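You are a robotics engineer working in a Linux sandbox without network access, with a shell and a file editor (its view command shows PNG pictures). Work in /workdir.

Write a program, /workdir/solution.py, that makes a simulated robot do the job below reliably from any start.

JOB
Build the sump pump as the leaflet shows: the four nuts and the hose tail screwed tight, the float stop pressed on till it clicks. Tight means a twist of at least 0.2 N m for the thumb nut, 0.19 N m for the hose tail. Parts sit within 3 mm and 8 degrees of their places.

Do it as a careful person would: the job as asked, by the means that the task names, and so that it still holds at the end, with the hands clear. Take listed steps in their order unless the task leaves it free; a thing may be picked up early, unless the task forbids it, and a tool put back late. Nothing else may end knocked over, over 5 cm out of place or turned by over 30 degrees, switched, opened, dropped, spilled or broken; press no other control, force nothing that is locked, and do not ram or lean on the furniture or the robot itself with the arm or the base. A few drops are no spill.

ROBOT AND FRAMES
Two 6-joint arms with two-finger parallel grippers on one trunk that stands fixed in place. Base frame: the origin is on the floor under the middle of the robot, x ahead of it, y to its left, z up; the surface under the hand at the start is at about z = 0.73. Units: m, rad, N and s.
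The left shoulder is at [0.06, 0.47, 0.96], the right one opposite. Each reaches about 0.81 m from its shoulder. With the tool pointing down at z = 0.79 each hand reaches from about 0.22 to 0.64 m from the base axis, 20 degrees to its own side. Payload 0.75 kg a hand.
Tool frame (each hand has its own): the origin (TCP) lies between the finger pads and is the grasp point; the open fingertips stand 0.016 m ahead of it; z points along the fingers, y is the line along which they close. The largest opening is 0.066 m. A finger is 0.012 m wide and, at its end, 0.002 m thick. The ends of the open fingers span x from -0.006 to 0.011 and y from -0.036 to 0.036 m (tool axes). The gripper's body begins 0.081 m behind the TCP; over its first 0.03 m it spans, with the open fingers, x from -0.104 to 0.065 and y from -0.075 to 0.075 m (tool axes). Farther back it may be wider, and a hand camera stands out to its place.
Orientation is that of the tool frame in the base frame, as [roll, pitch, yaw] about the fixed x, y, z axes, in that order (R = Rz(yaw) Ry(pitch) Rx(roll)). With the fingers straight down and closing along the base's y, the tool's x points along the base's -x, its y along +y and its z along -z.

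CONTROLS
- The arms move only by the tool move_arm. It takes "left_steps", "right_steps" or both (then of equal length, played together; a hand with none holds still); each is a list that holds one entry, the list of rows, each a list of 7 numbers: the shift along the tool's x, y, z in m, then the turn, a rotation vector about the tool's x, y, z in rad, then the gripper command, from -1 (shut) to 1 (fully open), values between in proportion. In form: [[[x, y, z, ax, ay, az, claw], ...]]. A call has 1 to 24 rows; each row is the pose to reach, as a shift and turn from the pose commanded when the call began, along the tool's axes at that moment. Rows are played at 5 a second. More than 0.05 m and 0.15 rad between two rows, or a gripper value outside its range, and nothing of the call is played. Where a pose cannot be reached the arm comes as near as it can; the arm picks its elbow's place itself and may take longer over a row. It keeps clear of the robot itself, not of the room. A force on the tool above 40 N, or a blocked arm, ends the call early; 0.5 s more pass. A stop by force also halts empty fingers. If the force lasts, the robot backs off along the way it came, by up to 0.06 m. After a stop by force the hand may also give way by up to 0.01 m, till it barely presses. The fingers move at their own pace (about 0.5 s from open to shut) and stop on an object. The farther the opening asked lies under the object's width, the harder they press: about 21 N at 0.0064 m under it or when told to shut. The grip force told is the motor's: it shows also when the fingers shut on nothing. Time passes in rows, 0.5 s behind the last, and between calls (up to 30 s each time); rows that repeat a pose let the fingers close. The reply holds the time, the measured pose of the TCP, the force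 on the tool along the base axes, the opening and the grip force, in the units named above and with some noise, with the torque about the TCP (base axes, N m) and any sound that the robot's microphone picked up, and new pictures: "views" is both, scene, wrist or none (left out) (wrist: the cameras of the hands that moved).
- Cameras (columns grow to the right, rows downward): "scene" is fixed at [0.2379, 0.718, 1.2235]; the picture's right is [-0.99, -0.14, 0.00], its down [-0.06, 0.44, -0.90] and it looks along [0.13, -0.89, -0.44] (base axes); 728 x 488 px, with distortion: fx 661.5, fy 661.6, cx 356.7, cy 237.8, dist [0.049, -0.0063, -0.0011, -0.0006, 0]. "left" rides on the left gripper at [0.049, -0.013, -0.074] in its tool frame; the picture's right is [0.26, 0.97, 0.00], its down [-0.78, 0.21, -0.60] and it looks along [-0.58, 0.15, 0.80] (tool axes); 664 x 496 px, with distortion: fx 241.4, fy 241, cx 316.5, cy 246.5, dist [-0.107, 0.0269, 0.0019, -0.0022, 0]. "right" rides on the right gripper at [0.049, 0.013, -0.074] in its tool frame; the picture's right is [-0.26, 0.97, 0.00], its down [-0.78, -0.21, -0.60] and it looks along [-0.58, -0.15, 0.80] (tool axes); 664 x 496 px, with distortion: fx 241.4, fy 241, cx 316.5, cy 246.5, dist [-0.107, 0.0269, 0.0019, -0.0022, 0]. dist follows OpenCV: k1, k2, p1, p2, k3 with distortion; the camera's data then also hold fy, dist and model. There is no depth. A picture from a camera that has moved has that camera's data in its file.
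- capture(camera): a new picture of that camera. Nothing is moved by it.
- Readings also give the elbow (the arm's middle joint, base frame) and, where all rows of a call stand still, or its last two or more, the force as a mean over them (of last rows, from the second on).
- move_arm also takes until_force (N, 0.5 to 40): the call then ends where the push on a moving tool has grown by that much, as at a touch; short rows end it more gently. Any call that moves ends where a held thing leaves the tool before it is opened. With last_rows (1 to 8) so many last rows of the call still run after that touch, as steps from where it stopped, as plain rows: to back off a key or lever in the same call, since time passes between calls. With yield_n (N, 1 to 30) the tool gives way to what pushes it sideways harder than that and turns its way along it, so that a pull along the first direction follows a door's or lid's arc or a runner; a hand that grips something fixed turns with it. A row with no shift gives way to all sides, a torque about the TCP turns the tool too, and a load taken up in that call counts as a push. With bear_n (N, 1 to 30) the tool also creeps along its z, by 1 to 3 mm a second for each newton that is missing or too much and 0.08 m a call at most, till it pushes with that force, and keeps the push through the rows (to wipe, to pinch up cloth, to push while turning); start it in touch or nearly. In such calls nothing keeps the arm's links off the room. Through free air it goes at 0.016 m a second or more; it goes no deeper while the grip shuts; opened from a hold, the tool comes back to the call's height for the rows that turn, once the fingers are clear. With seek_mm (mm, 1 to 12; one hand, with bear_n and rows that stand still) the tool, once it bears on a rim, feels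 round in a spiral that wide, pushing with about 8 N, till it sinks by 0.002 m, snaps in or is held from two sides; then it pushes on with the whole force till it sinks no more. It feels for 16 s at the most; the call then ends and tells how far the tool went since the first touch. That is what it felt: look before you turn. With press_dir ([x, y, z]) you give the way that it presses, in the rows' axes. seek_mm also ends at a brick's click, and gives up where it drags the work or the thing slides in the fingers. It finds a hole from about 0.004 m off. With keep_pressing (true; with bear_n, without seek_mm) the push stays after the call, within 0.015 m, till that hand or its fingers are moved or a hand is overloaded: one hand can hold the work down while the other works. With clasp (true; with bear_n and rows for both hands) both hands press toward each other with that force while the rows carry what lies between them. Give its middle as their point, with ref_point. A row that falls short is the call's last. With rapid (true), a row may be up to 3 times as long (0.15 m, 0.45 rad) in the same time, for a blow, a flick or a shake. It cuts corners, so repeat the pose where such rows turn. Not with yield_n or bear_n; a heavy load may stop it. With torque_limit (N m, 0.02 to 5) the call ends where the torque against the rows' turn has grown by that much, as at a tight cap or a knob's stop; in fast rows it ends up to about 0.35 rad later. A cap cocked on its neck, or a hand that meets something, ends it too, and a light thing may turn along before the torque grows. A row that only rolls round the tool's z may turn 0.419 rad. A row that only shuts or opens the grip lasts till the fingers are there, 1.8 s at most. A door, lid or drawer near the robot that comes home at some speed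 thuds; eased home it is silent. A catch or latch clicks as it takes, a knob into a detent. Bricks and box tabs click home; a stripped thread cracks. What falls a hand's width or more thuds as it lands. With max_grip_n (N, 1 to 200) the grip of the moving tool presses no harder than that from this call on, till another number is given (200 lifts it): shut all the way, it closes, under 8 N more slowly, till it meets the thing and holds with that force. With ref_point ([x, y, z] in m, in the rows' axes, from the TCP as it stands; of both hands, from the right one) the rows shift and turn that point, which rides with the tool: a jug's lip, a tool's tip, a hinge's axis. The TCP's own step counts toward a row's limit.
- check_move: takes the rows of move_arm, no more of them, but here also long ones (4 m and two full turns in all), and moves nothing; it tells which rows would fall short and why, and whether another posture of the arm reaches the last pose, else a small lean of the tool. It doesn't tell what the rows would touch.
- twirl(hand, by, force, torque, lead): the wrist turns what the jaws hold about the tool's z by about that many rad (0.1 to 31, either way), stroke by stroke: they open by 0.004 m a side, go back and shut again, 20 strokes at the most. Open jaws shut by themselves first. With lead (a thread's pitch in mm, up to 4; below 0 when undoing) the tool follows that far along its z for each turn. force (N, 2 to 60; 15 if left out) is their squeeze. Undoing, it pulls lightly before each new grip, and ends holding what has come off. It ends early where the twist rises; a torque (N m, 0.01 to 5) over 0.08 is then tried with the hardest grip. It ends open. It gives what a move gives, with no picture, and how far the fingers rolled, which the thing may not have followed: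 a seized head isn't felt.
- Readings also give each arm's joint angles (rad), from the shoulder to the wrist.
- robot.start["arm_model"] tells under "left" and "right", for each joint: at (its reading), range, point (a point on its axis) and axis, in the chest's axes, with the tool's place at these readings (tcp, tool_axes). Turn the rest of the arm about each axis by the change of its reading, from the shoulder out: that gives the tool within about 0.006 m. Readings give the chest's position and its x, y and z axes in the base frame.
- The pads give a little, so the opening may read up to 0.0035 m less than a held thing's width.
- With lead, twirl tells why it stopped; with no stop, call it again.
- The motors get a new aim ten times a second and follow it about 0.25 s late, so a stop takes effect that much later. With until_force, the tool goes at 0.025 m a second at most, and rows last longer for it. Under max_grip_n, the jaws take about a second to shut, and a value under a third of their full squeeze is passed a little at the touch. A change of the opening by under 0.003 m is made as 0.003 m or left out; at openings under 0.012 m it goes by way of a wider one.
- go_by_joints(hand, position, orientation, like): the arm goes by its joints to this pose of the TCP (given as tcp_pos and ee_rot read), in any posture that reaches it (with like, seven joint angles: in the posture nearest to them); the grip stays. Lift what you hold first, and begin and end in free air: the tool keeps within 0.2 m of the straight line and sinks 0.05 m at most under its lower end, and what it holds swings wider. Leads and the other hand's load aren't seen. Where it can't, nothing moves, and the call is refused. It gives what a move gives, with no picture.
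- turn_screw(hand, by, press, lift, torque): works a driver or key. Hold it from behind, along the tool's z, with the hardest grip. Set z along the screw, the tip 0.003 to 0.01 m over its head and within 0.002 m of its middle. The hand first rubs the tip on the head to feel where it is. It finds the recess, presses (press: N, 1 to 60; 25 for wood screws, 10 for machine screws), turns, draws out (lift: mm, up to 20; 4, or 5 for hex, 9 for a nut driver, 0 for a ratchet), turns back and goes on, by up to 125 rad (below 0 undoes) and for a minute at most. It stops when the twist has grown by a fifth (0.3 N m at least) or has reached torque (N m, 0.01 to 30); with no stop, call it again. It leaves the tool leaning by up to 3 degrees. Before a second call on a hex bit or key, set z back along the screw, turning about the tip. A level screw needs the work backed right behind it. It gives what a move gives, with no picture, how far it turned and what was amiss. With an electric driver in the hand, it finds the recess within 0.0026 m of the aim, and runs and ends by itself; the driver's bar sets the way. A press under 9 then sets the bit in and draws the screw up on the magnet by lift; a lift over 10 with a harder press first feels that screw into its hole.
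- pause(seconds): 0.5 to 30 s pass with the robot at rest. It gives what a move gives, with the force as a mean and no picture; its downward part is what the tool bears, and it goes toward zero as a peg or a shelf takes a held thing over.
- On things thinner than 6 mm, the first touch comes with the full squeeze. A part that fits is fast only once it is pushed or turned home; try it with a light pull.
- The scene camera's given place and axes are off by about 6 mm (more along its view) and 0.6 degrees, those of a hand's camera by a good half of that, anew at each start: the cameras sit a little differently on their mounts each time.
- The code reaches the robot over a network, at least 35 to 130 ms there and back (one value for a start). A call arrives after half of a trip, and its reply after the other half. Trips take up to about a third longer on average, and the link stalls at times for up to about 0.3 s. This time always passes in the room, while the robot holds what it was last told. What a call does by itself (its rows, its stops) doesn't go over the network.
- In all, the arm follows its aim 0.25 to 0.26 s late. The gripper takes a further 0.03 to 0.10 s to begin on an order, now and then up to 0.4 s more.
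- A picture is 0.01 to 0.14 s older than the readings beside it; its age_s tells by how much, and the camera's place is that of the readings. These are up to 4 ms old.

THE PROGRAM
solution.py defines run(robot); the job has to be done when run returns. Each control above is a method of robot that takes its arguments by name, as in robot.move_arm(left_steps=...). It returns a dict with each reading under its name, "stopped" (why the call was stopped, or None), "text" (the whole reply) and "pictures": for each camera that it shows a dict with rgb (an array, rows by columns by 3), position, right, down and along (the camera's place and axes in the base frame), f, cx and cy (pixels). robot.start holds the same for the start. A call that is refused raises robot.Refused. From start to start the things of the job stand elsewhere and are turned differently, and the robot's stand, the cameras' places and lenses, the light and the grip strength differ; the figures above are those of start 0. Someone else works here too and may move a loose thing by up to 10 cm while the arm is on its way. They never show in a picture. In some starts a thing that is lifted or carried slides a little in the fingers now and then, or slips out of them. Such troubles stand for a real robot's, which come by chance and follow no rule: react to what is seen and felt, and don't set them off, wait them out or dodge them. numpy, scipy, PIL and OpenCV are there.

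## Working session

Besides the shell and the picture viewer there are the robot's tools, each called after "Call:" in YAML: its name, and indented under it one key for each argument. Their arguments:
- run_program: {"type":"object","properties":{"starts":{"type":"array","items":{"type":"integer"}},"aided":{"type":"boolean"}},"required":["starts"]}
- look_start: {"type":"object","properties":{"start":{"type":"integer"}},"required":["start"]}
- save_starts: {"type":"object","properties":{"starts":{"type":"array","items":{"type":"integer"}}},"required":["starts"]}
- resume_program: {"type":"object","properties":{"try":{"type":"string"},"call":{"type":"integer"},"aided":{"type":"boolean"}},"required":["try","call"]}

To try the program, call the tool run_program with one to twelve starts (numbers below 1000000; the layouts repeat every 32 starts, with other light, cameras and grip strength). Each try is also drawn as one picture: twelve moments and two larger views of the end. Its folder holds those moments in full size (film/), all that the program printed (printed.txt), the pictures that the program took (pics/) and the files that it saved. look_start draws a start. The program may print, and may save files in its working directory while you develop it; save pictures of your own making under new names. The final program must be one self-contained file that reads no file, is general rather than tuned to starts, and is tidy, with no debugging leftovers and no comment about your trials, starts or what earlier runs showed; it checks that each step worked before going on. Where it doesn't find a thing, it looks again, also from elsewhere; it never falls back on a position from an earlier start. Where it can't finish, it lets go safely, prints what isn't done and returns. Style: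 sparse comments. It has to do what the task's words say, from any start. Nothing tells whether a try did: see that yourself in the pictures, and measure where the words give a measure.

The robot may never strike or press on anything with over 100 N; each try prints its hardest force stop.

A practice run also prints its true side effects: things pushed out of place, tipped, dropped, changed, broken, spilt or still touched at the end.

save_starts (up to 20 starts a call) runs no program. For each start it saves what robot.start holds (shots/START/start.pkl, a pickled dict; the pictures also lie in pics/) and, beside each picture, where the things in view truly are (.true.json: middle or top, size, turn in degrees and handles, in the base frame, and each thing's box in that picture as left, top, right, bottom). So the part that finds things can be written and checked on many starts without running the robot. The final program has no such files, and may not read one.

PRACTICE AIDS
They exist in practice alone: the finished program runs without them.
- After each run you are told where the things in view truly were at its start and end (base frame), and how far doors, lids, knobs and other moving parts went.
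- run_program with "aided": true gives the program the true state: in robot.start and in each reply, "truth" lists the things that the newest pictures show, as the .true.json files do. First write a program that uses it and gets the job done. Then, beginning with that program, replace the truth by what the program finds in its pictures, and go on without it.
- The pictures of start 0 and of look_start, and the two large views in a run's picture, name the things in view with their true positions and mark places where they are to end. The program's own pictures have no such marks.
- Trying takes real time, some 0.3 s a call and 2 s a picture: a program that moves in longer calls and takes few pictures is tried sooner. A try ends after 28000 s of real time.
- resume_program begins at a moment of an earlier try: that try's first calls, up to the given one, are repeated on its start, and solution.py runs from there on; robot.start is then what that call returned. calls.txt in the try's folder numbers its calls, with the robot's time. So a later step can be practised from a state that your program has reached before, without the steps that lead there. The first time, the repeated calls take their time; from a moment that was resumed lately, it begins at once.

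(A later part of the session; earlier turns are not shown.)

```bash
cd /workdir; ls; wc -l src/*; cat src/k_fitting.py
```

```text
dev
final.py
old
pics
runs
shots
solution.py
src
start0
tools_truth.py
   102 src/a_geom.py
   191 src/b_shape.py
   194 src/c_vision.py
    49 src/d_kin.py
   308 src/e_hand.py
   142 src/f_parts.py
   275 src/g_find.py
    77 src/h_foot.py
   258 src/i_bench.py
   358 src/j_handling.py
   417 src/k_fitting.py
  2371 total


# ---------------------------------------------------------------- building the pump

class Seat:
    """Where a part comes to rest on its guide, with heights over that (mm).

    entry: it meets its stud, rod or bore; clear: it passes over all else; lift: the hand needs room from here up;
    loose: it may be let go; floor: the hand lowers it no farther; thread: how far it is screwed on from there.
    """

    def __init__(self, kind, at, entry, clear=0, guide=FOOT, lift=0, loose=4.5, floor=-5, thread=0):
        self.kind, self.guide, self.at, self.part, self.done = kind, guide, np.array(at) * MM, None, False
        self.entry, self.clear, self.lift = entry * MM, max(entry, clear) * MM, lift * MM
        self.loose, self.floor, self.thread = loose * MM, floor * MM, thread * MM
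        self.turned, self.twists, self.tight = 0, [], 0


def leaflet():
    crosswise = [STUDS[k] for k in (0, 2, 1, 3)]
    return [Seat(SHAFT, (0, 0, 3.5), 13.7, 20), Seat(SCREEN, (0, 0, 0), 17.2, 80),
            Seat(BUSH, (0, 0, 13.7), 60.3, guide=SHAFT), Seat(CASING, (0, 0, 17.2), 43.5, 62),
            Seat(IMPELLER, (0, 0, 22.7), 51.3, guide=SHAFT), Seat(SEAL, (0, 0, 19.1), 5, 42, CASING, 36, 10.5, 5),
            Seat(MOTOR, (0, 0, 42), 18.7, 38),
            *[Seat(WASHER, (*at, 48), 12.7, lift=6.5, loose=10.4, floor=4) for at in crosswise],
            *[Seat(NUT, (*at, 55.2), 5.5, 8, thread=5.2) for at in crosswise],
            Seat(VALVE, (*OUTLET, 21), 22.7, guide=CASING, lift=4, loose=11, floor=3),
            Seat(TAIL, (*OUTLET, 39), 5, 17, CASING, thread=6),
            Seat(FLOAT, (*ROD, 7.5), 84.5), Seat(STOP, (*ROD, 83), 9, loose=10.5, floor=0)]


# The fingers on a threaded part: its width there, their height over its final place, the turn that is surely free.
WRENCH = {NUT: (0.0255, 0.0045, 34), TAIL: (0.0226, 0.030, 13), STOP: (0.0, 0.0158, 0)}
TIGHT = 5


class Fitter(Handler):
    """Fits the parts one after the other."""

    def __init__(self, robot):
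        super().__init__(robot)
        self.seats, self.troubles = leaflet(), (Trouble, robot.Refused, ValueError)
        self.perch = Seat(WASHER, (*ROD, 82), 10, floor=0)

    def stretch(self, T):
        """How far the hands have to stretch for the studs of a foot at this pose; most so across the motor."""
        studs = apply(T, np.c_[STUDS, np.zeros(4)] * MM)[:, :2]
        ways = np.array([arm.shoulder[:2] - studs for arm in self.arms])
        across = np.maximum(0, (unit(ways) * unit(T[:2, 3] - studs)).sum(-1))
        return (np.maximum(0, np.linalg.norm(ways, axis=-1) - 0.58) * (1 + 2 * across ** 2)).min(0).max()

    def handier(self):
        """A pose for the foot that is worth the move, the small parts in its way and the space it needs; or None."""
        start, options = self.foot.T, []
        small = [p for p in self.loose() if p.kind.round and not p.kind.rack]
        fixed, skin = self.bodies(self.foot, *small) + self.racks, FOOT.shape.skin()
        outline = skin[skin[:, 2] < 0][::3]
        room = min(clearance(skin_balls(*self.foot.body), self.bodies(self.foot) + self.racks), 0.012) - 0.002
        overhang = max(beyond(self.board, apply(start, outline)).max(), 0)
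        for x, y, yaw in itertools.product(np.arange(-40, 1, 8) * MM, np.arange(-40, 41, 8) * MM, range(-16, 17, 8)):
            T = shift((x, y, 0)) @ start @ pose(rot(Z * yaw * DEG))
            x0 = gap(self.origin, T)
            if norm(x0[:2]) < 0.041 and abs(x0[5]) < 0.35 and beyond(self.board, apply(T, outline)).max() <= overhang:
                options.append((self.stretch(T) + 0.1 * np.hypot(x, y) + 0.0002 * abs(yaw), T))
        least, best = self.stretch(start) - 0.012, None
        for cost, T in sorted(options, key=lambda o: o[0]):
            if cost > least:
                break
            swept = np.vstack([skin_balls(FOOT.shape, start @ step(gap(start, T) * u)) for u in (1, 0.5)])
            blockers = [p for p in small if clearance(swept, [p.body], room) < room]
            if cost + 0.012 * len(blockers) < least and clearance(swept, fixed, room) >= room:
                least, best = cost + 0.012 * len(blockers), (T, blockers, swept[:, :3])
        return best

    def draw_near(self):
        """Slide the bare foot by a few centimetres if its far studs are hard to reach."""
        foot, start, better = self.foot, self.foot.T, self.handier()
        if not better:
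            return
        T, blockers, swept = better
        log('DRAW', self.stretch(start), self.stretch(T), (T - start)[:3, 3] / MM, gap(start, T)[5] / DEG, [p.kind.name for p in blockers])  #D
        for part in [arm.load for arm in self.arms if arm.load] + blockers:
            self.bring(part, None, 0, swept)
        move = self.plan(foot, T, 0.01)
        show(foot, move)  #D
        if move:
            arm = move.take.arm
            self.seize(foot, move.take)
            try:
                arm.settle(foot.T @ inv(start) @ T @ inv(foot.held), within=0.002, tries=2, pace=0.004)
            finally:
                self.release(arm, move.take.opening)
            self.find_pump(arm)

    def guide(self, seat):
        return next(p for p in self.parts if p.kind is seat.guide and p.place is not None)

    def site(self, seat):
        return self.guide(seat).T @ shift(seat.at)

    def spots(self, part, avoid, anyhow=False):
        """A washer can also pass from hand to hand on the tip of the float rod."""
        yield from super().spots(part, avoid, anyhow)
        perch = self.site(self.perch)
        if part.kind is WASHER and clearance(skin_balls(WASHER.shape, perch), self.bodies(self.foot)) > 0.005:
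            yield perch @ SPINS, 0

    def set_down(self, part, stance):
        if not perched(part.kind, stance.T):
            return super().set_down(part, stance)
        self.insert(part, stance, self.perch, 0.025)
        part.place, part.relays = None, part.relays + 1

    def aim(self, arm, seat, fresh):
        """Look at the load, the pump and the part that guides the load."""
        view, guide = arm.picture(), self.guide(seat)
        if arm.load:
            self.see_load(arm, view)
        if not self.locate(view, fresh) and fresh:
            self.find_pump(arm)
            raise Trouble('the pump was not seen well')
        if guide.kind is SHAFT:
            upright = self.foot.T @ level(guide.place, guide.place[2, 3])
            guesses = [guide.T] + [upright @ pose(rot(S[:3, 0] * 0.04)) for S in SPINS[::4] if fresh]
            found = self.see(view, guide, upright if fresh else guide.T,
                             doubt(sigmas(0.0003, 0.0003, 0.04 if fresh else 0.006, 0.002)), guesses=guesses)
            if fresh and not self.failures and found.count > 7 and found.score < 0.3:
                raise Trouble('the ceramic shaft is not seen in its place')
            if found.count > 9 and found.score > (0.35 if found.count > 20 else SEEN):
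                guide.place = pose((inv(self.foot.T) @ found.T)[:3, :3], guide.place[:3, 3])
        elif guide.kind is CASING:
            found = self.see(view, guide, guide.T, doubt(sigmas(0.0003, 0.0001, 0.001, 0.004)))
            if found.count > 60 and found.good:
                guide.place = level(inv(self.foot.T) @ found.T, guide.place[2, 3])
        guide.T = self.foot.T @ guide.place
        return view

    def wiggle(self, arm, goal, radius, force):
        """Circle with the load, widest along the line of sight, while it presses lightly; True if it sinks."""
        before, sight = arm.height(goal), unit(goal[:3, 3] - apply(arm.T, EYE)) * (1, 1, 0)
        radii = radius * np.minimum(np.minimum(np.arange(1, 25) / 12, np.arange(23, -1, -1) / 3), 1)
        oval = np.eye(3) + 0.8 * np.outer(sight, sight)
        poses = [shift(r * oval @ rot(Z * 0.8 * k) @ X) @ arm.over(goal, before) for k, r in enumerate(radii)]
        arm.play([arm.pressing(T, force) for T in poses], touching=True)
        log('  wiggle', radius / MM, gap(goal, arm.T @ arm.load.held)[:3] / MM, arm.reply[arm.name + '_wrist_force'])  #D
        return arm.height(goal) < before - 0.0015

    def insert(self, part, stance, seat, rise):
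        """Lower a held part into its seat and let go of it."""
        arm, held, site = stance.arm, part.held, self.site(seat)
        spin = pose((inv(site) @ stance.T)[:3, :3])
        part.goal = site @ spin
        tool = arm.over(part.goal, rise)
        aside = shift(-0.025 * unit(tool[:3, 0] * (1, 1, 0))) @ tool
        self.visit(arm, aside if seat.guide is SHAFT and strain(arm.shoulder, aside) < np.inf else tool)
        between = [seat.entry + 0.008] if seat.clear > seat.entry + 0.015 else []
        heights = [seat.clear + 0.007, *between, seat.entry + 0.004]
        for k, height in enumerate(heights):
            self.aim(arm, seat, k == 0)
            goal, slip = self.site(seat) @ spin, gap(held, part.held)
            if norm(slip[:3]) > 0.005 or norm(slip[3:]) > 0.12 or norm((goal - site)[:3, 3]) > 0.018:
                raise Trouble(f'the {part.kind.name} has to be aimed anew')
            arm.settle(arm.over(goal, height), part.held[:3, 3], 0.0004, 3 if height == heights[-1] else 2)
        log('  start', gap(goal, arm.T @ part.held)[:3] / MM, gap(goal, arm.T @ part.held)[3:] / DEG)  #D
        arm.heard, radii, light = '', [0.0014, 0.0027], part.kind is WASHER
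        for _ in range(5):
            if self.lower(arm, goal, max(seat.entry - 0.008, seat.floor), 0.003, 0.003 if light else 0.0045):
                self.lower(arm, goal, seat.floor, 0.005, 0.003 if light else 0.0045)
            left = arm.height(goal) - seat.loose
            if left < -0.0025 or not radii or (left < -0.0005 and len(radii) < 2):
                break
            if not self.wiggle(arm, goal, radii[0], 1.5 if light else 2.5):
                radii.pop(0)
        # The shaft's end is hidden now, so a poorer match is no sign that it has slid.
        part.score *= part.kind is not SHAFT
        self.see_load(arm, arm.picture())
        x, threaded = gap(goal, part.T), seat.entry > 0.05 or self.failures > 1
        log('  left', (x[2] - seat.loose) / MM, x[:3] / MM, x[3:] / DEG)  #D
        if (x[2] > seat.loose or norm(x[3:5]) > 0.25) and not (threaded and x[2] < seat.entry - 0.005):
            raise Trouble(f'the {part.kind.name} does not go in')
        if part.kind is STOP:
            self.push(arm)
        self.release(arm, arm.width + 0.007)
        part.T, part.place, seat.part, seat.turned = goal, inv(self.foot.T) @ goal, part, 0
        self.check(arm, seat)

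    def push(self, arm):
        """Press down harder and harder, until something is heard to snap home or the hand slips."""
        start = arm.T
        with contextlib.suppress(Trouble):
            for force in range(4, 33, 4):
                sunk = (start - arm.T)[2, 3]
                if self.snapped() or sunk > 0.012:
                    break
                arm.play([arm.pressing(lifted(start, -sunk), force - less) for less in (3, 2, 1, 0)], touching=True)
                log('  push', force, gap(start, arm.T)[:3] / MM, arm.reply[arm.name + '_wrist_force'], arm.heard)  #D

    def snapped(self):
        return any(word in arm.heard for arm in self.arms for word in ('snap', 'click'))

    def check(self, arm, seat):
        """See that a part sits in its seat; where it shows elsewhere, it is loose again."""
        part, kind = seat.part, seat.kind
        cov = doubt(sigmas(0.0012, 0.002, 0.04, 0.002 if kind.round else 0.02))
        for close in (False, True):
            for view in self.look(part.middle, 0.17, arm=arm) if close else [arm.picture()]:
                self.locate(view, fresh=close)
                found = self.see(view, part, part.T, cov, 0.004)
                x = gap(part.T, found.T)
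                log('CHECK', kind.name, found.good, x[:3] / MM, x[3:] / DEG)  #D
                if found.good and max(norm(x[:2]), x[2], norm(x[3:]) / 32) < (0.006 if kind is SEAL else 0.0035):
                    if kind in (SCREEN, CASING, MOTOR):
                        part.place = level(inv(self.foot.T) @ found.T, part.place[2, 3])
                    return
                if close and found.good:
                    part.T, part.place, seat.part = found.T, None, None
                    raise Trouble(f'the {kind.name} does not sit right')
        T, place, part.place, seat.part = part.T, part.place, None, None
        if self.search(part) and not part.near(T):
            raise Trouble(f'the {kind.name} fell off')
        part.T, part.place, part.lost, seat.part = T, place, False, part

    def wrench(self, seat):
        """The best way to stand over a threaded part: the arm, its lean, and the wrist's range that is free."""
        rolls, things, site = np.arange(-2.8, 2.81, 0.07), self.things(seat.part), self.site(seat)[:3, 3]
        balls, away = hand_balls(round(WRENCH[seat.kind][0] / MM) + 6), unit((site - self.foot.T[:3, 3]) * (1, 1, 0))
        stands, best = [], (np.inf, None)
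        for arm, back, out in itertools.product(self.arms, (0, 3, 6, 9, 13, 18, 24, 30, 36), (0, 4, 8, 12)):
            inward = unit((arm.shoulder - site) * (1, 1, 0))
            lean = swing(Z, Z + np.tan(back * DEG) * inward + np.tan(out * DEG) * away)
            tool = self.grip_pose(seat, arm, lean, 0)
            cost = max(strain(arm.shoulder, T, 0.7) for T in (tool, lifted(tool, 0.025))) + 6 * norm(lean)
            stands.append((cost + 0.3 * self.failures * self.dice.random(), arm, lean, tool))
        for cost, arm, lean, tool in sorted(stands, key=lambda s: s[0]):
            if cost + 0.3 >= best[0]:
                break
            tools = np.array([tool @ pose(rot(Z * roll)) for roll in rolls])
            runs, count = ndimage.label([abs(T[2, 1]) < 0.22 and all(
                clearance(moved(lifted(T, h), balls), things, 0.003) >= 0.003 for h in (0, 0.025)) for T in tools])
            for run in (np.flatnonzero(runs == k + 1)[:42] for k in range(count)):
                total = cost + 16 / len(run) + self.blindness(tools[run[[len(run) // 2]]], 0.03)[0]
                if len(run) > 4 and total < best[0]:
                    best = total, arm, lean, rolls[run[0]], rolls[run[-1]]
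        if best[1] is None:
            raise Trouble(f'no hand can turn the {seat.kind.name}')
        return best[1:]

    def grip_pose(self, seat, arm, lean, roll):
        """The tool's pose round a threaded part, with the wrist at this roll."""
        site = self.site(seat)
        point = apply(site, Z * (WRENCH[seat.kind][1] + 0.004 - seat.thread))
        R = rot(lean) @ rot(swing(Z, site[:3, 2])) @ rot(Z * heading(point - arm.shoulder)) @ DOWN
        return pose(R @ rot(Z * roll), point) @ shift(Z * (0.004 - TIP[2]))

    def stroke(self, arm, q, reach, opening, careful):
        """Open, roll back, shut and roll on. Returns the twist that is left on the wrist."""
        if careful:
            arm.clasp(opening)
            arm.roll(q, [-reach], [opening])
            arm.clasp(0)
            arm.roll(q, [reach] * 2, [0] * 2)
        else:
            arm.roll(q, [arm.q[5] - q[5]] + [-reach] * 4 + [reach] * 2, [opening] * 3 + [0] * 4)
        return -arm.moment @ arm.T[:3, 2]

    def screw(self, seat, arm, lean, low, high):
        """Turn a part until the pads slip on it, gently at the start and the end; False if the fingers lose it."""
        width, _, free = WRENCH[seat.kind]
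        opening, end, astray, last = width + 0.007, seat.turned + 1.5 * free + 6, True, None
        flattest = min(np.linspace(low + 0.17, high - 0.17, 15),
                       key=lambda roll: abs(self.grip_pose(seat, arm, lean, roll)[2, 1]))
        for count in itertools.count():
            if seat.tight >= TIGHT or seat.turned > end:
                return True
            starting, near = seat.turned < 3 and norm(lean) > 0.13, seat.turned > free or seat.tight > 0
            middle = flattest if starting else (low + high) / 2
            if astray or (starting, near) != last or count % 12 == 0:
                arm.clasp(opening)
                if count:
                    arm.roll(q, [0], [opening])
                if count % 12 == 0:
                    self.aim(arm, seat, fresh=False)
                tool = self.grip_pose(seat, arm, lean, middle) @ shift(-X * 0.002 * near)
                arm.settle(tool, within=0.0006)
                q = solve(arm.shoulder, tool)
            reach = min(middle - low, high - middle, 0.25 if seat.tight or starting else 0.36 if near else 0.8)
            twist = self.stroke(arm, q, reach, opening, careful=seat.tight > 0)
            log('  stroke', count, twist, arm.width / MM, gap(tool, arm.T)[:3] / MM, arm.reply[arm.name + '_wrist_force'], seat.turned)  #D
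            if abs(arm.width - width) > 0.004:
                return False
            seat.twists.append(twist)
            seat.turned, astray, last = seat.turned + 2 * reach, norm(gap(tool, arm.T)[:3]) > 0.004, (starting, near)
            hard = twist > min(np.median(seat.twists[:8]), 0.11) + 0.085
            seat.tight = seat.tight + 1 if hard else max(0, seat.tight - 0.5 * (not astray))

    def tighten(self, seat):
        part, (arm, lean, low, high) = seat.part, self.wrench(seat)
        middle, opening = (low + high) / 2, WRENCH[seat.kind][0] + 0.007
        log('WRENCH', arm.name, norm(lean) / DEG, low / DEG, high / DEG)  #D
        self.visit(arm, lifted(self.grip_pose(seat, arm, lean, middle), 0.03), opening)
        self.aim(arm, seat, fresh=True)
        arm.settle(lifted(self.grip_pose(seat, arm, lean, middle), 0.012), within=0.001, tries=2)
        held = self.screw(seat, arm, lean, low, high)
        self.release(arm, opening)
        view = self.aim(arm, seat, fresh=False)
        home = self.site(seat) @ shift(-Z * seat.thread)
        found = max((self.see(view, part, lifted(home, h), doubt(sigmas(0.0007, 0.003, 0.02, 0.002)))
                     for h in (0, seat.thread)), key=lambda f: f.score)
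        left = gap(home, found.T)[2]
        log('TIGHT', part.kind.name, seat.tight, len(seat.twists), left / MM)  #D
        if seat.tight < TIGHT and not found.good:
            self.check(arm, seat)
        if not held or (left > 0.003 if found.good else seat.tight < TIGHT):
            seat.tight = min(seat.tight, TIGHT - 2) * (left < 0.003)
            raise Trouble(f'the {part.kind.name} is not tight')
        part.T, part.place = home, inv(self.foot.T) @ home

    def press(self, seat):
        """Press the float stop home with the shut fingertips."""
        arm, lean, low, high = self.wrench(seat)
        self.visit(arm, lifted(self.grip_pose(seat, arm, lean, (low + high) / 2), 0.03), 0.004)
        self.aim(arm, seat, fresh=True)
        arm.clasp(0)
        tool = self.grip_pose(seat, arm, lean, (low + high) / 2) @ shift(-X * TIP[0])
        arm.settle(lifted(tool, 0.012))
        arm.go(lifted(tool, -0.002), pace=0.002, touching=True)
        self.push(arm)
        arm.go(arm.T, touching=True)
        arm.rise(0.03)
        if not self.snapped():
            raise Trouble('the float stop did not click')

    def fill(self, seat):
        """Put the handiest loose part into a seat, unless a lost one turns out to have dropped into it."""
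        loose = [p for p in self.parts if p.kind is seat.kind and p.place is None]
        for part in loose:
            if part.lost and self.search(part) and part.near(self.site(seat)):
                part.T, seat.part = self.site(seat), part
                part.place = inv(self.foot.T) @ part.T
                return self.check(self.nearest(part.middle), seat)
        loose = [part for part in loose if not part.lost]
        if not loose:
            raise Trouble(f'the {seat.kind.name} was not found')
        rise = max(seat.clear + 0.015, CRUISE - self.site(seat)[2, 3])
        goal = self.site(seat) @ shift(Z * seat.lift)

        def cost(part):
            move = self.plan(part, goal, rise - seat.lift)
            return -1 if part.arm else move.cost if move else 20 + norm(part.middle - goal[:3, 3])
        part = min(loose, key=cost) if loose[1:] else loose[0]
        for other in [arm.load for arm in self.arms if arm.load not in (None, part)]:
            self.bring(other, None, 0)
        if part.arm and self.failures in ((5,) if part.kind is WASHER else (2, 5)):
            self.bring(part, None, 0)
        self.insert(part, self.bring(part, goal, rise - seat.lift), seat, rise)

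    def mount(self, seat):
        shaft = self.seats[0]
        if seat.kind is BUSH and self.failures:
            self.check(self.nearest(self.foot.middle), shaft) if shaft.part else self.fill(shaft)
        if seat.part is None:
            self.fill(seat)
        if seat.thread:
            self.tighten(seat)
        if seat.kind is STOP and not self.snapped():
            self.press(seat)
        if seat.kind in (SCREEN, CASING, MOTOR, NUT, TAIL, FLOAT):
            self.join(seat.part)

    def persist(self, action, tries):
        """Repeat an action until it works."""
        for self.failures in range(tries):
            try:
                if self.failures:
                    self.recover()
                return action()
            except self.troubles as trouble:
                log('TROUBLE', trouble)  #D
                checkpoint(self, f'trouble{_ROBOT[0].calls}')  #D
                if self.failures == tries - 1:
                    raise

    def build(self):
        if not self.pump:
            self.persist(self.calibrate, 2)
        if not self.surveyed:
            self.persist(lambda: self.identify(self.survey()), 2)
            checkpoint(self, 'survey')  #D
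        if not self.seats[0].done:
            self.origin = self.foot.T
            self.persist(lambda: self.failures < 3 and self.draw_near(), 5)
            checkpoint(self, 'near')  #D
        for seat in self.seats:
            if not seat.done:
                self.persist(lambda: self.mount(seat), 8)
                seat.done = True
                checkpoint(self, f'{self.seats.index(seat):02d}{seat.kind.name.split()[-1]}')  #D

    def leave(self):
        """Set down what the hands hold, and take them out of the way."""
        self.recover()
        for arm in self.arms:
            if arm.load:
                self.bring(arm.load, None, 0)
        for arm in self.arms:
            self.park(arm)


def run(robot):
    fitter = Fitter(robot)
    for action in (fitter.build, lambda: fitter.persist(fitter.leave, 3)):
        try:
            action()
        except fitter.troubles as trouble:
            print(f'Stopped: {trouble}.')
    missing = [seat.kind.name for seat in fitter.seats if not (seat.done and seat.part)]
    print('Not done: ' + ', '.join(missing) if missing else 'The pump is built.')
```

```bash
cd /workdir; cat src/g_find.py; cat src/f_parts.py
```

```text
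# ---------------------------------------------------------------- finding parts

SURE = 0.6
SLAB = Shape().block((0, 0), BOARD_HALF / MM - 3, -12, -1)
PITCH_XY = 0.002
GRID = np.stack(np.meshgrid(np.arange(0.12, 0.8, PITCH_XY), np.arange(-0.8, 0.56, PITCH_XY), [BOARD + 0.005],
                            indexing='ij'), -1)[:, :, 0]


def cells(P):
    """Where points lie in the grid."""
    return np.clip((P[:, :2] - GRID[0, 0, :2]) / PITCH_XY + 0.5, 0, np.subtract(GRID.shape[:2], 1)).astype(np.int32)


def worth(view, P):
    """How well a picture shows points: best from near and from straight above."""
    away = view.T[:3, 3] - P
    return view.sees(P) * unit(away)[:, 2] ** 3 / (away ** 2).sum(1)


class Map:
    """What several pictures show of the bench, seen from above: for each colour its share and its edges."""

    def __init__(self, views):
        P = GRID.reshape(-1, 3)
        self.layers, total = np.zeros((8, len(P), 4), np.float32), np.full(len(P), 1e-3, np.float32)
        for view in views:
            k = np.flatnonzero(np.linalg.norm(P - view.T[:3, 3], axis=1) < 2 * (view.T[2, 3] - BOARD))
            uv, w = view.project(P[k]), worth(view, P[k]) ** 2
            x, y = ((view.project(P[k] + a * 1e-4) - uv) @ [1, 1j] for a in (X, Y))
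            edge, paint = view.pick(view.field, uv), view.pick(view.paint, uv)
            normal = np.sqrt(edge).conj()
            turned = abs(edge) * np.exp(2j * np.arctan2((normal * y).real, (normal * x).real))
            total[k] += w
            for bit, layer in enumerate(self.layers):
                m = (paint >> bit) % 2 > 0
                layer[k[m]] += np.c_[w, w * abs(edge), w * turned.real, w * turned.imag][m]
        self.layers = (self.layers / total[:, None]).reshape(8, *GRID.shape[:2], 4)
        self.seen = total.reshape(GRID.shape[:2]) > 0.05

    def layer(self, paint):
        return sum(layer for bit, layer in enumerate(self.layers) if paint >> bit & 1)

    def board(self):
        """The pose of the wooden board."""
        wood = self.layer(WOOD)[..., 0] * self.seen - 0.5 * self.seen
        u, v = np.meshgrid(np.arange(-120, 121), np.arange(-230, 231), indexing='ij')
        options = []
        for yaw in np.arange(-10, 10.1, 0.7) * DEG:
            out = np.maximum(abs(u * np.cos(yaw) + v * np.sin(yaw)) - BOARD_HALF[0] / PITCH_XY,
                             abs(v * np.cos(yaw) - u * np.sin(yaw)) - BOARD_HALF[1] / PITCH_XY) - 0.5
            kernel = np.clip(-out, -1, 1) * (abs(out) < 12)
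            match = cv2.filter2D(wood, -1, kernel.astype(np.float32), borderType=cv2.BORDER_CONSTANT)
            x, y, _ = GRID.reshape(-1, 3)[match.argmax()]
            options.append((match.max(), pose(rot(Z * yaw), (x, y, BOARD))))
        return max(options, key=lambda o: o[0])[1]

    def spots(self, kind, allowed):
        """Where edges that border on a part's colour run every way, the likeliest place first."""
        r = int(min(kind.radius + 0.003, 0.04) / PITCH_XY)
        disc = cv2.getStructuringElement(cv2.MORPH_ELLIPSE, (2 * r + 1, 2 * r + 1)) / np.float32(np.pi * r * r)
        layer = cv2.GaussianBlur(self.layer(kind.paint) * allowed[..., None], (0, 0), 1 + r / 6)
        share, amount, c, s = cv2.split(cv2.filter2D(layer, -1, disc))
        cue = (amount - np.hypot(c, s)) * (1 if kind.round else share) * allowed
        peaks = (cue == ndimage.maximum_filter(cue, r + 3)) & (cue > max(0.002, 0.1 * cue.max()))
        return GRID[peaks][np.argsort(-cue[peaks])]


def sweep(views, kind, shape, T, reach, others, plane=(X, Y)):
    """Slide a part along a plane to where it matches edges and colours best: its score, and its pose in each view.

    The first view leads; the others may disagree with it by some millimetres.
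    """
    n = int(min(reach / 0.0016, 13))
    u = np.linspace(-reach, reach, 2 * n + 1)
    moves = np.stack(np.meshgrid(u, u), -1).reshape(-1, 2) @ plane
    middle, skin = apply(T, kind.shape.middle), kind.shape.skin()
    skin = apply(T, skin[::len(skin) // 24 + 1])
    scores = []
    for view in views:
        line = Outline(view, shape, T, others, np.clip(kind.radius / 0.005, 4, 12))
        field = view.pick(view.field, line.uv[:, None] + moves @ T[:3, :3] @ line.slope.transpose(0, 2, 1))
        edges = (line.weight * (line.normal @ [1, -1j]) ** 2 @ field).real
        slide = view.project(middle + moves) - view.project(middle)
        colours = view.pick(view.paint, view.project(skin[view.sees(skin, others)])[:, None] + slide) & kind.paint > 0
        scores.append(edges * (0.3 + colours.sum(0) / (len(colours) + 1)) - 0.15 * line.weight.sum())
    size = 2 * int(0.006 * n / reach) + 1
    total = scores[0] + sum(ndimage.maximum_filter(s.reshape(len(u), -1), size).ravel() for s in scores[1:])
    near = abs(moves - moves[total.argmax()]).max(1) < 0.0061
    return total.max(), [shift(moves[np.where(near, s, -np.inf).argmax()]) @ T for s in scores]


def attitudes(kind, tipped):
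    """The ways a part may be turned as it rests."""
    if not kind.round:
        return [rot(Z * a * DEG) for a in range(0, 90 if kind is MOTOR else 360, 6)]
    if not tipped:
        return [np.eye(3)]
    leans = (18, 8), (35, 12), (55, 12), (kind.lying / DEG, 24), (180, 1 - kind.two_way)
    return [rot(rot(Z * 2 * np.pi * k / n) @ X * tilt * DEG) for tilt, n in leans for k in range(n)]


def colour_share(view, kind, T, others):
    skin = apply(T, kind.shape.skin())
    match = view.pick(view.paint, view.project(skin[view.sees(skin, others)])) & kind.paint > 0
    return match.sum() / (len(match) + 1)


def resting(kind, R, point, floor):
    centre = kind.shape.middle if kind.round else 0 * Z
    return pose(R, [*(point - R @ centre)[:2], floor - (kind.shape.skin() @ R[2]).min()])


def landing(kind, T, bodies):
    """The pose in which a part comes to rest when it is let down onto bodies, at the lowest this one."""
    balls, height = skin_balls(kind.shape, T), 0.15
    while height > 0 and (room := clearance(balls + (0, 0, height, 0), bodies, 0.05)) > 0.0007:
        height -= room
    return lifted(T, max(height, 0))


def on_foot(point, bodies):
    return any(shape is FOOT.shape and shape.distance(apply(inv(T), [[*point[:2], PLATE - 0.006]]))[0] < 0
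               for shape, T in bodies)


def occluders(views, kind, point, bodies):
    """The bodies that may hide something of a part near a point."""
    def between(eye, shape, T):
        lo, hi = shape.bounds()
        c = apply(T, (lo + hi) / 2)
        u = np.clip((c - eye) @ (point - eye) / norm(point - eye) ** 2, 0, 1)
        return norm(eye + u * (point - eye) - c) < norm(hi - lo) / 2 + 1.2 * kind.radius + kind.height / 2
    return [body for body in bodies if any(between(v.T[:3, 3], *body) for v in views)]


def beyond(board, P):
    """How far points lie outside the board's outline."""
    return (abs(apply(inv(board), P)[..., :2]) - BOARD_HALF).max(-1)


def best_views(views, point, radius, number):
    around = point + 0.7 * radius * np.vstack([X, -X, Y, -Y])
    worths = np.array([worth(v, around).mean() for v in views])
    return [views[k] for k in np.argsort(-worths)[:number] if worths[k] > 0.12 * worths.max()]


class Match:
    """A part's pose as found: score is the mean support of its edges, gain how much of the pictures it explains."""

    def __init__(self, kind, T, score, gain, racked):
        self.T, self.score, self.gain, self.racked = T, score, gain, racked
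        self.middle = apply(T, kind.shape.middle)


def rests(kind, point, board, bodies, tipped):
    """The poses in which a part may rest near a point: on the board, on the table, across the edge or on the pump."""
    out, ways = beyond(board, point), attitudes(kind, tipped)
    if on_foot(point, bodies):
        poses = [resting(kind, R, point, PLATE) for R in ways]
        for d in 0.008 * np.array([0 * X] if len(ways) > 1 else [0 * X, X, Y, -X, -Y]):
            above = [shift(-d) @ landing(kind, shift(d) @ T, bodies) for T in poses[:len(ways)]]
            poses += [T for T in above if all(abs(T - S).max() > 0.003 for S in poses)]
        return poses
    if abs(out) > 0.6 * kind.radius + 0.01:
        return [resting(kind, R, point, TABLE if out > 0 else BOARD) for R in ways]
    outward = unit([beyond(board, point + 0.01 * a) - out for a in (X, Y, Z)])
    leaning = ways if kind.round else [rot(np.cross(Z, outward) * 9 * DEG) @ R for R in ways]
    return ([resting(kind, R, point, TABLE) for R in leaning]
            + [resting(kind, R, point, BOARD) for R in ways if not 0.1 < R[2, 2] < 0.999])


def match(views, kind, point, board, bodies, reach, tipped=False, racked=False, guesses=()):
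    """The pose near a point that explains the pictures best, or None."""
    views, out = best_views(views, point, kind.radius, 3), beyond(board, point)
    others = occluders(views, kind, point, bodies)
    alike = [apply(T, shape.middle) for shape, T in others
             if shape is kind.shape or shape.paint & kind.paint & (RED | YELLOW)]
    starts = ([resting(kind, np.eye(3), point, BOARD + kind.rack[0])] if racked
              else rests(kind, point, board, others, tipped))
    shape, screens = kind.racked if racked else kind.shape, others + [(SLAB, board)] * int(out > 0)
    options = sorted((sweep(views, kind, shape, T, reach, screens) for T in [*starts, *guesses] if views),
                     key=lambda o: -o[0])
    shaky = tipped or (not kind.round and (abs(out) < kind.radius or on_foot(point, others)))
    best, lean = None, 0.1 if shaky else 0.015
    for _, poses in [o for o in options[:4] if o[0] > max(0.7 * options[0][0], 0)]:
        sigma = [0.002] * 3 + [lean, lean, 0.01 if kind.round else 0.1]
        spreads = (2.5, 1.5, 1) if kind.round else (6, 4, 2.5, 1.5, 1)
        fits = [fit(views[:1], shape, poses[0], sigma, spreads, None, screens)]
        T = fits[0].T
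        fits += [fit([v], shape, P @ inv(poses[0]) @ T, [0.002] * 3 + [0.02] * 3, spreads[-4:], None, screens)
                 for v, P in zip(views[1:], poses[1:])]
        count = sum(f.count + 1 for f in fits)
        score = sum(f.count * f.score * min(1, 0.4 + colour_share(v, kind, f.T, screens))
                    for f, v in zip(fits, views)) / count
        skin = apply(T, kind.shape.skin())
        if kind is SHAFT and T[2, 2] < 0.9 and abs(beyond(board, skin)).max() < 0.014:
            continue  # The board's edge looks like a lying shaft.
        afloat = skin[:, 2].min() > BOARD - 0.005 and beyond(board, skin.mean(0)) > 0.007
        sunk = ((beyond(board, skin) < -0.005) & (skin[:, 2] < BOARD - 0.007)).any()
        gain = count * (score - 0.3 - tipped * (0.02 if T[2, 2] > -0.5 else 0.06) - 0.1 * (afloat or sunk))
        new = Match(kind, T, score, gain, racked)
        taken = any(norm((new.middle - p)[:2]) <= 0.012 for p in alike)
        if score > 0.3 and (best is None or gain > best.gain) and not taken:
            best = new if clearance(skin_balls(kind.shape, T), others) > -0.006 else best
    return best


def find(views, chart, board, kind, number, bodies, racked, strayed=False):
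    """Matches for parts of a kind that are not among the bodies, the best first; it stops at so many sure ones."""
    local = apply(inv(board), GRID)
    allowed = (beyond(board, GRID) < (0.15 if strayed else 0.065)) & (local[..., 0] > -BOARD_HALF[0] - 0.062)
    allowed &= (local[..., 0] < BOARD_HALF[0] + 0.008) | (abs(local[..., 1]) > 0.25)
    tiled = chart.seen & (beyond(board, GRID) < 0.02)
    for shape, T in bodies:
        lo, hi = shape.bounds()
        near = np.linalg.norm(GRID - apply(T, (lo + hi) / 2), axis=-1) < norm(hi - lo) / 2 + 0.01
        for height in (0.014,) if strayed else (0, 0.008):
            allowed[near] &= shape.distance(apply(inv(T), GRID[near] + Z * height)) > 0.005
    found, reach = [], max(0.008 + 0.25 * kind.radius + 0.15 * kind.height, 0.02 * (kind in (SHAFT, SCREEN)))

    def apart(point, matches):
        return all(norm((point - m.middle)[:2]) > max(kind.radius, 0.014) for m in matches)

    def sure():
        return [m for m in found if m.score > SURE]

    def attempt(point, tipped=False):
        new = match(views, kind, point, board, bodies, reach, tipped, racked)
        options = sorted(found + [new] * bool(new), key=lambda m: -m.gain)
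        found.clear()
        for m in options:
            if apart(m.middle, found):
                found.append(m)

    def tile(point):
        near = best_views(views, point, kind.radius, 2)
        others, shape = occluders(near, kind, point, bodies), kind.racked if racked else kind.shape
        starts = ([resting(kind, np.eye(3), point, BOARD + kind.rack[0])] if racked
                  else rests(kind, point, board, others, False))
        return max((sweep(near, kind, shape, T, 0.019, others) for T in starts if near), key=lambda s: s[0],
                   default=(0, starts))

    points = []
    for spot in chart.spots(kind, allowed)[:3 * number + 5]:
        eye = max(views, key=lambda v: worth(v, spot[None])[0]).T[:3, 3]
        height = min(kind.height * 0.7, 0.05 if kind is SHAFT else 0.01)
        points.append(spot + (eye - spot) * height / (eye[2] - spot[2]))
        if len(sure()) < number and apart(points[-1], sure()):
            attempt(points[-1])
    points = [(point, rank < 2 * number + 2) for rank, point in enumerate(points)]
    if len(sure()) < number and kind.round:
        tiles = GRID[::16, ::16][(tiled & (allowed | strayed))[::16, ::16]]
        swept = [poses[0][:3, 3] for score, poses in sorted(map(tile, tiles), key=lambda t: -t[0]) if score > 0]
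        for point in [p for p in swept if apart(p, sure())][:5]:
            if all(norm((point - p)[:2]) > 0.006 for p, _ in points):
                attempt(point)
                points.append((point, True))
    for point, likely in points if kind.round and not racked else []:
        edgy = beyond(board, point) > -0.6 * kind.radius - 0.005 and not apart(point, found[:number])
        if edgy or (likely and len(sure()) < number and apart(point, sure())):
            attempt(point, tipped=True)
    return sorted(found, key=lambda m: -m.score)


def label_proof(view, T, bodies):
    """How much a picture speaks for the motor's blue label lying where this pose has it."""
    a, z = (g.ravel() for g in np.meshgrid(np.linspace(-125, -55, 12) * DEG, np.linspace(0.024, 0.047, 6)))
    normal = np.c_[np.cos(a), np.sin(a), 0 * a]
    P = apply(T, normal * 0.0292 + np.outer(z, Z))
    facing = (unit(view.T[:3, 3] - P) * (normal @ T[:3, :3].T)).sum(1)
    blue = view.pick(view.paint, view.project(P)) & BLUE > 0
    return (view.sees(P, bodies) * np.clip(2 * facing - 0.4, 0, 1)) @ (blue - 0.25)


# ---------------------------------------------------------------- the pump's parts

TABLE, BOARD, PLATE = 0.730, 0.742, 0.754
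BOARD_HALF = np.array([0.16, 0.4])
STUDS = [(47, 47), (-47, 47), (-47, -47), (47, -47)]
ROD, OUTLET = (-98, 0), (88, 0)
TILTS = (0, 5, -5, 12, -12, 24, -24, 36, -36, 48, -48, 60, -60, 75, -75, 90, -90, 110, -110, 135, -135)


def foot_shape():
    s = Shape().block((-5, 0), (120, 68), -12, -2.1).block((-5, 0), (114, 62), -12, 0)
    s.frame((-5, 0), (119.85, 67.85), -2.15, 0.6)
    s.frame((0, -56), (30.2, 6.1), 0.1).frame((90, -34), (18.1, 6.1), 0.1)
    s.tube(24.6, 0, 17.2, 4.4).ring(24.6, 17.2).ring(4.4, 17.2)
    for at in STUDS:
        s.drum(7.8, 0, 17.2, at=at).drum(2.7, 17.2, 59.5, at=at, ends=(0, 0)).ring(2, 60.7, at)
    s.drum(9, 0, 7, at=ROD).drum(4, 7, 82, at=ROD, ends=(0, 0.5)).drum(2.8, 82, 92, at=ROD, ends=(0, 1))
    return s


def add_lugs(s, radius, height, bore, half, rib):
    for at in STUDS:
        yaw = heading(at)
        R = rot(Z * yaw)
        s.drum(radius, 0, height, bore, at, ends=(0.4, 1)).block((R @ (46, 0, 0))[:2], (14, half), 0, rib, yaw)
        for y, (z, w) in itertools.product((half, -half), ((0.5, 0.4), (rib, 1))):
            s.line(R @ (37, y, z), R @ (57, y, z), w)
    return s


def casing_shape():
    s = Shape().tube(36, 0, 23.6, 30).tube(36, 0, 19.1, 24.8).tube(36, 0, 3, 14.8).wall(36, 0, 23.6).ring(36, 1, w=0.4)
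    s.ring(36, 23.6).ring(29.9, 23.6).ring(24.8, 19.1).ring(14.8, 3).ring(29.9, 19.1, w=0.4).ring(24.8, 3, w=0.4)
    s.tube(18, 0, 33, 10.3, OUTLET).wall(18, 0, 33, OUTLET).drum(15.8, 33, 43.7, 10.3, OUTLET, ends=(0, 1))
    s.block((53, 0), (19, 11.8), 0, 15.3)
    for y, z in itertools.product((11.8, -11.8), (1, 15.3)):
        s.line((36, y, z), (72, y, z), 0.5)
    return add_lugs(s, 8.9, 23.9, 3.4, 4, 20.9)


def motor_shape():
    s = Shape().drum(35.8, 0, 6, ends=(0.4, 0.7)).drum(28.9, 6, 62, ends=(1, 0)).drum(28.9, 62, 73.6, ends=(1, 0.7))
    return add_lugs(s.tube(25, 0, 77.9).ring(25, 77.9, w=0.7).ring(9, 78), 10.8, 5.8, 3.5, 8.2, 5.8)


def grip(width, z, at=(0, 0), azimuth=0, cost=0.0):
    """Where the fingertips take a part: they close along its y, turned by the azimuth (mm, degrees)."""
    return pose(rot(Z * azimuth * DEG), np.array([*at, z]) * MM), width * MM, cost


class Kind:
    """A sort of part. Its origin is the middle of its underside; a round one may be turned about its z at will."""

    def __init__(self, name, paint, shape, grips, round=True, number=1, rack=None, two_way=False):
        self.name, self.paint, self.shape, self.round, self.number = name, paint, shape, round, number
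        low, high = shape.bounds()
        self.height, self.radius = high[2], abs(np.r_[low[:2], high[:2]]).max()
        shape.middle, shape.paint = Z * self.height / 2, paint
        self.lying = max(np.arange(90, 115) * DEG, key=lambda a: ((shape.skin() - shape.middle) @ rot(Y * a)[2]).min())
        self.grips, self.rack, self.two_way = grips, rack, two_way
        self.racked = rack and Group([(shape, np.eye(4)), (rack[1], np.eye(4))])

    def shown(self, held):
        """The share of its edges that the hand's camera sees in front of the fingers; 0 if it is too near."""
        eye = apply(inv(held), EYE)
        P, _, weight, _ = self.shape.outline(eye, 0.006)
        seen = ahead(apply(held, P)) & ~self.shape.hides(eye, P)
        return weight @ seen / weight.sum() * (self.shape.distance(eye[None])[0] > 0.035)

    def grasps(self):
        """Poses of the tool on the part, each with the width between the fingers and a cost."""
        grasps = []
        for (G, width, cost), tilt in itertools.product(self.grips, TILTS if self.round else TILTS[:11]):
            deeper = np.interp(abs(tilt), (48, 75), (0, 0.003))
            tool = G @ pose(rot(Y * tilt * DEG) @ DOWN) @ shift(Z * deeper - TIP)
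            shown = 1 if self.round else self.shown(inv(tool))
            balls = moved(tool, hand_balls(round(width / MM) + 2))
            if shown > 0.15 and clearance(balls, [(self.shape, np.eye(4))]) > 0:
                grasps.append((tool, width, cost + abs(tilt) / 40 + 2 * max(0, 1 - shown / 0.3)))
        return grasps


class Part:
    """held: its pose in a hand; place: its pose on the foot, once fitted; unsure: it has to be looked at again."""

    def __init__(self, kind, T):
        self.kind, self.T, self.shape = kind, T, kind.shape
        self.arm = self.held = self.taken = self.place = None
        self.unsure = self.lost = False
        self.score = self.width = self.relays = 0
        self.sightings, self.goal = [], None

    @property
    def body(self):
        return self.kind.shape, self.T

    @property
    def middle(self):
        return apply(self.T, self.kind.shape.middle)

    def near(self, T):
        x = gap(T, self.T)
        return norm(x[:3]) < 0.006 and angle(T[:3, 2], self.T[:3, 2]) < 0.15 and (self.kind.round or abs(x[5]) < 0.1)


FOOT = Kind('pump foot', GREY, foot_shape(), [grip(52.6, 7, azimuth=a) for a in range(0, 360, 30)], round=False)
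SHAFT = Kind('ceramic shaft', GREY | WOOD | GLARE, Shape().drum(4, 0, 74, ends=(0.5, 0.5)), [grip(8, 52)], two_way=True,
             rack=(0.0002, Shape().drum(10.7, 0, 11.3, ends=(0.5, 0.5))))
SCREEN = Kind('inlet screen', GREY, Shape().drum(28.9, 0, 17, 27.1, ends=(0.5, 1)), [grip(57.8, 7)], two_way=True)
BUSH = Kind('thrust bush', YELLOW | GLARE, Shape().drum(8.22, 0, 9, 5.3, ends=(0.5, 1)), [grip(16.8, 3.5)],
            two_way=True)
CASING = Kind('pump casing', BLUE, casing_shape(),
              [grip(8, 10, np.multiply(at, 0.7), heading(at) / DEG) for at in STUDS]
              + [grip(11.2, 11, at, a + flip, 0.2) for at, a in (((0, 30.4), 0), ((0, -30.4), 0), ((-30.4, 0), 90))
                 for flip in (0, 180)]
              + [grip(17.8, 13, at, heading(at) / DEG + a, 0.2) for at in STUDS for a in (0, 25, -25, 50, -50)]
              + [grip(36, 22, OUTLET, a, 0.4) for a in (0, 30, -30, 60, -60)], round=False)
IMPELLER = Kind('impeller', GREY, Shape().tube(21.9, 0, 9).ring(21.9, 1.5).drum(12.4, 14.4, 42.3, ends=(1, 0.7))
                .tube(11.15, 0, 44, 4.2).ring(11.15, 44, w=0.7).ring(4.2, 44),
                [grip(24.8, 28), grip(24.8, 35, cost=0.3)])
SEAL = Kind('casing seal', RED, Shape().tube(29.3, 1.6, 3.4, 24.5).tube(27.8, 0, 5, 26)
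            .ring(26.9, 2.5, cord=2.65).ring(26.9, 2.5, cord=-2.65), [grip(5, 1, (0, 27)), grip(5, 1, (0, -27))],
            two_way=True, rack=(0.010, Shape().block((0, 17), (28, 5), -10, 0).block((0, -17), (28, 5), -10, 0)))
MOTOR = Kind('pump motor', DARK, motor_shape(), [grip(57.8, 48, azimuth=a) for a in range(0, 360, 15)], round=False)
WASHER = Kind('stud washer', GREY, Shape().tube(8.8, 0, 2, 3.45).ring(8.8, 2).ring(3.5, 2, w=0.7).ring(8.8, 0, w=0.3),
              [grip(17.8, -4.6), grip(17.8, 0.3, cost=1.5)], number=4, two_way=True,
              rack=(0.008, Shape().tube(5.5, -8, 0).tube(2.7, 0, 4)))
NUT = Kind('thumb nut', YELLOW | GLARE, Shape().drum(12.65, 4, 14, 3.2, ends=(0.7, 1)).drum(7, 0, 4, 3.2, ends=(1, 0)),
           [grip(25.5, 7)], number=4)
VALVE = Kind('check valve', RED, Shape().tube(9.7, 0, 3).ring(10, 1.1).drum(4.85, 3, 33.9, ends=(0, 0.7)),
             [grip(9.6, 26)])
TAIL = Kind('hose tail', GREY, Shape().drum(20.6, 0, 16.6, ends=(0.7, 1)).tube(10.5, 16.6, 22)
            .tube(11.25, 22, 48, 7.8).wall(12.1, 22, 44, w=0.6).ring(11.25, 48).ring(7.8, 48),
            [grip(41, 7), grip(22.6, 30, cost=0.5)])
FLOAT = Kind('switch float', YELLOW, Shape().drum(21, 4.5, 31, ends=(0.7, 0.7)).tube(16, 0, 36.2, 4.6)
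             .ring(16, 36.2).ring(6.35, 36.2).ring(16, 0).ring(6.35, 0),
             [grip(42, 17), grip(42, 26, cost=0.3)])
STOP = Kind('float stop', GREEN, Shape().drum(8.9, 0, 13.6, ends=(0.7, 0.5)).tube(7, 0, 15.8)
            .ring(7, 15.8, w=0.7).ring(3.3, 0), [grip(17.8, 6)])
```

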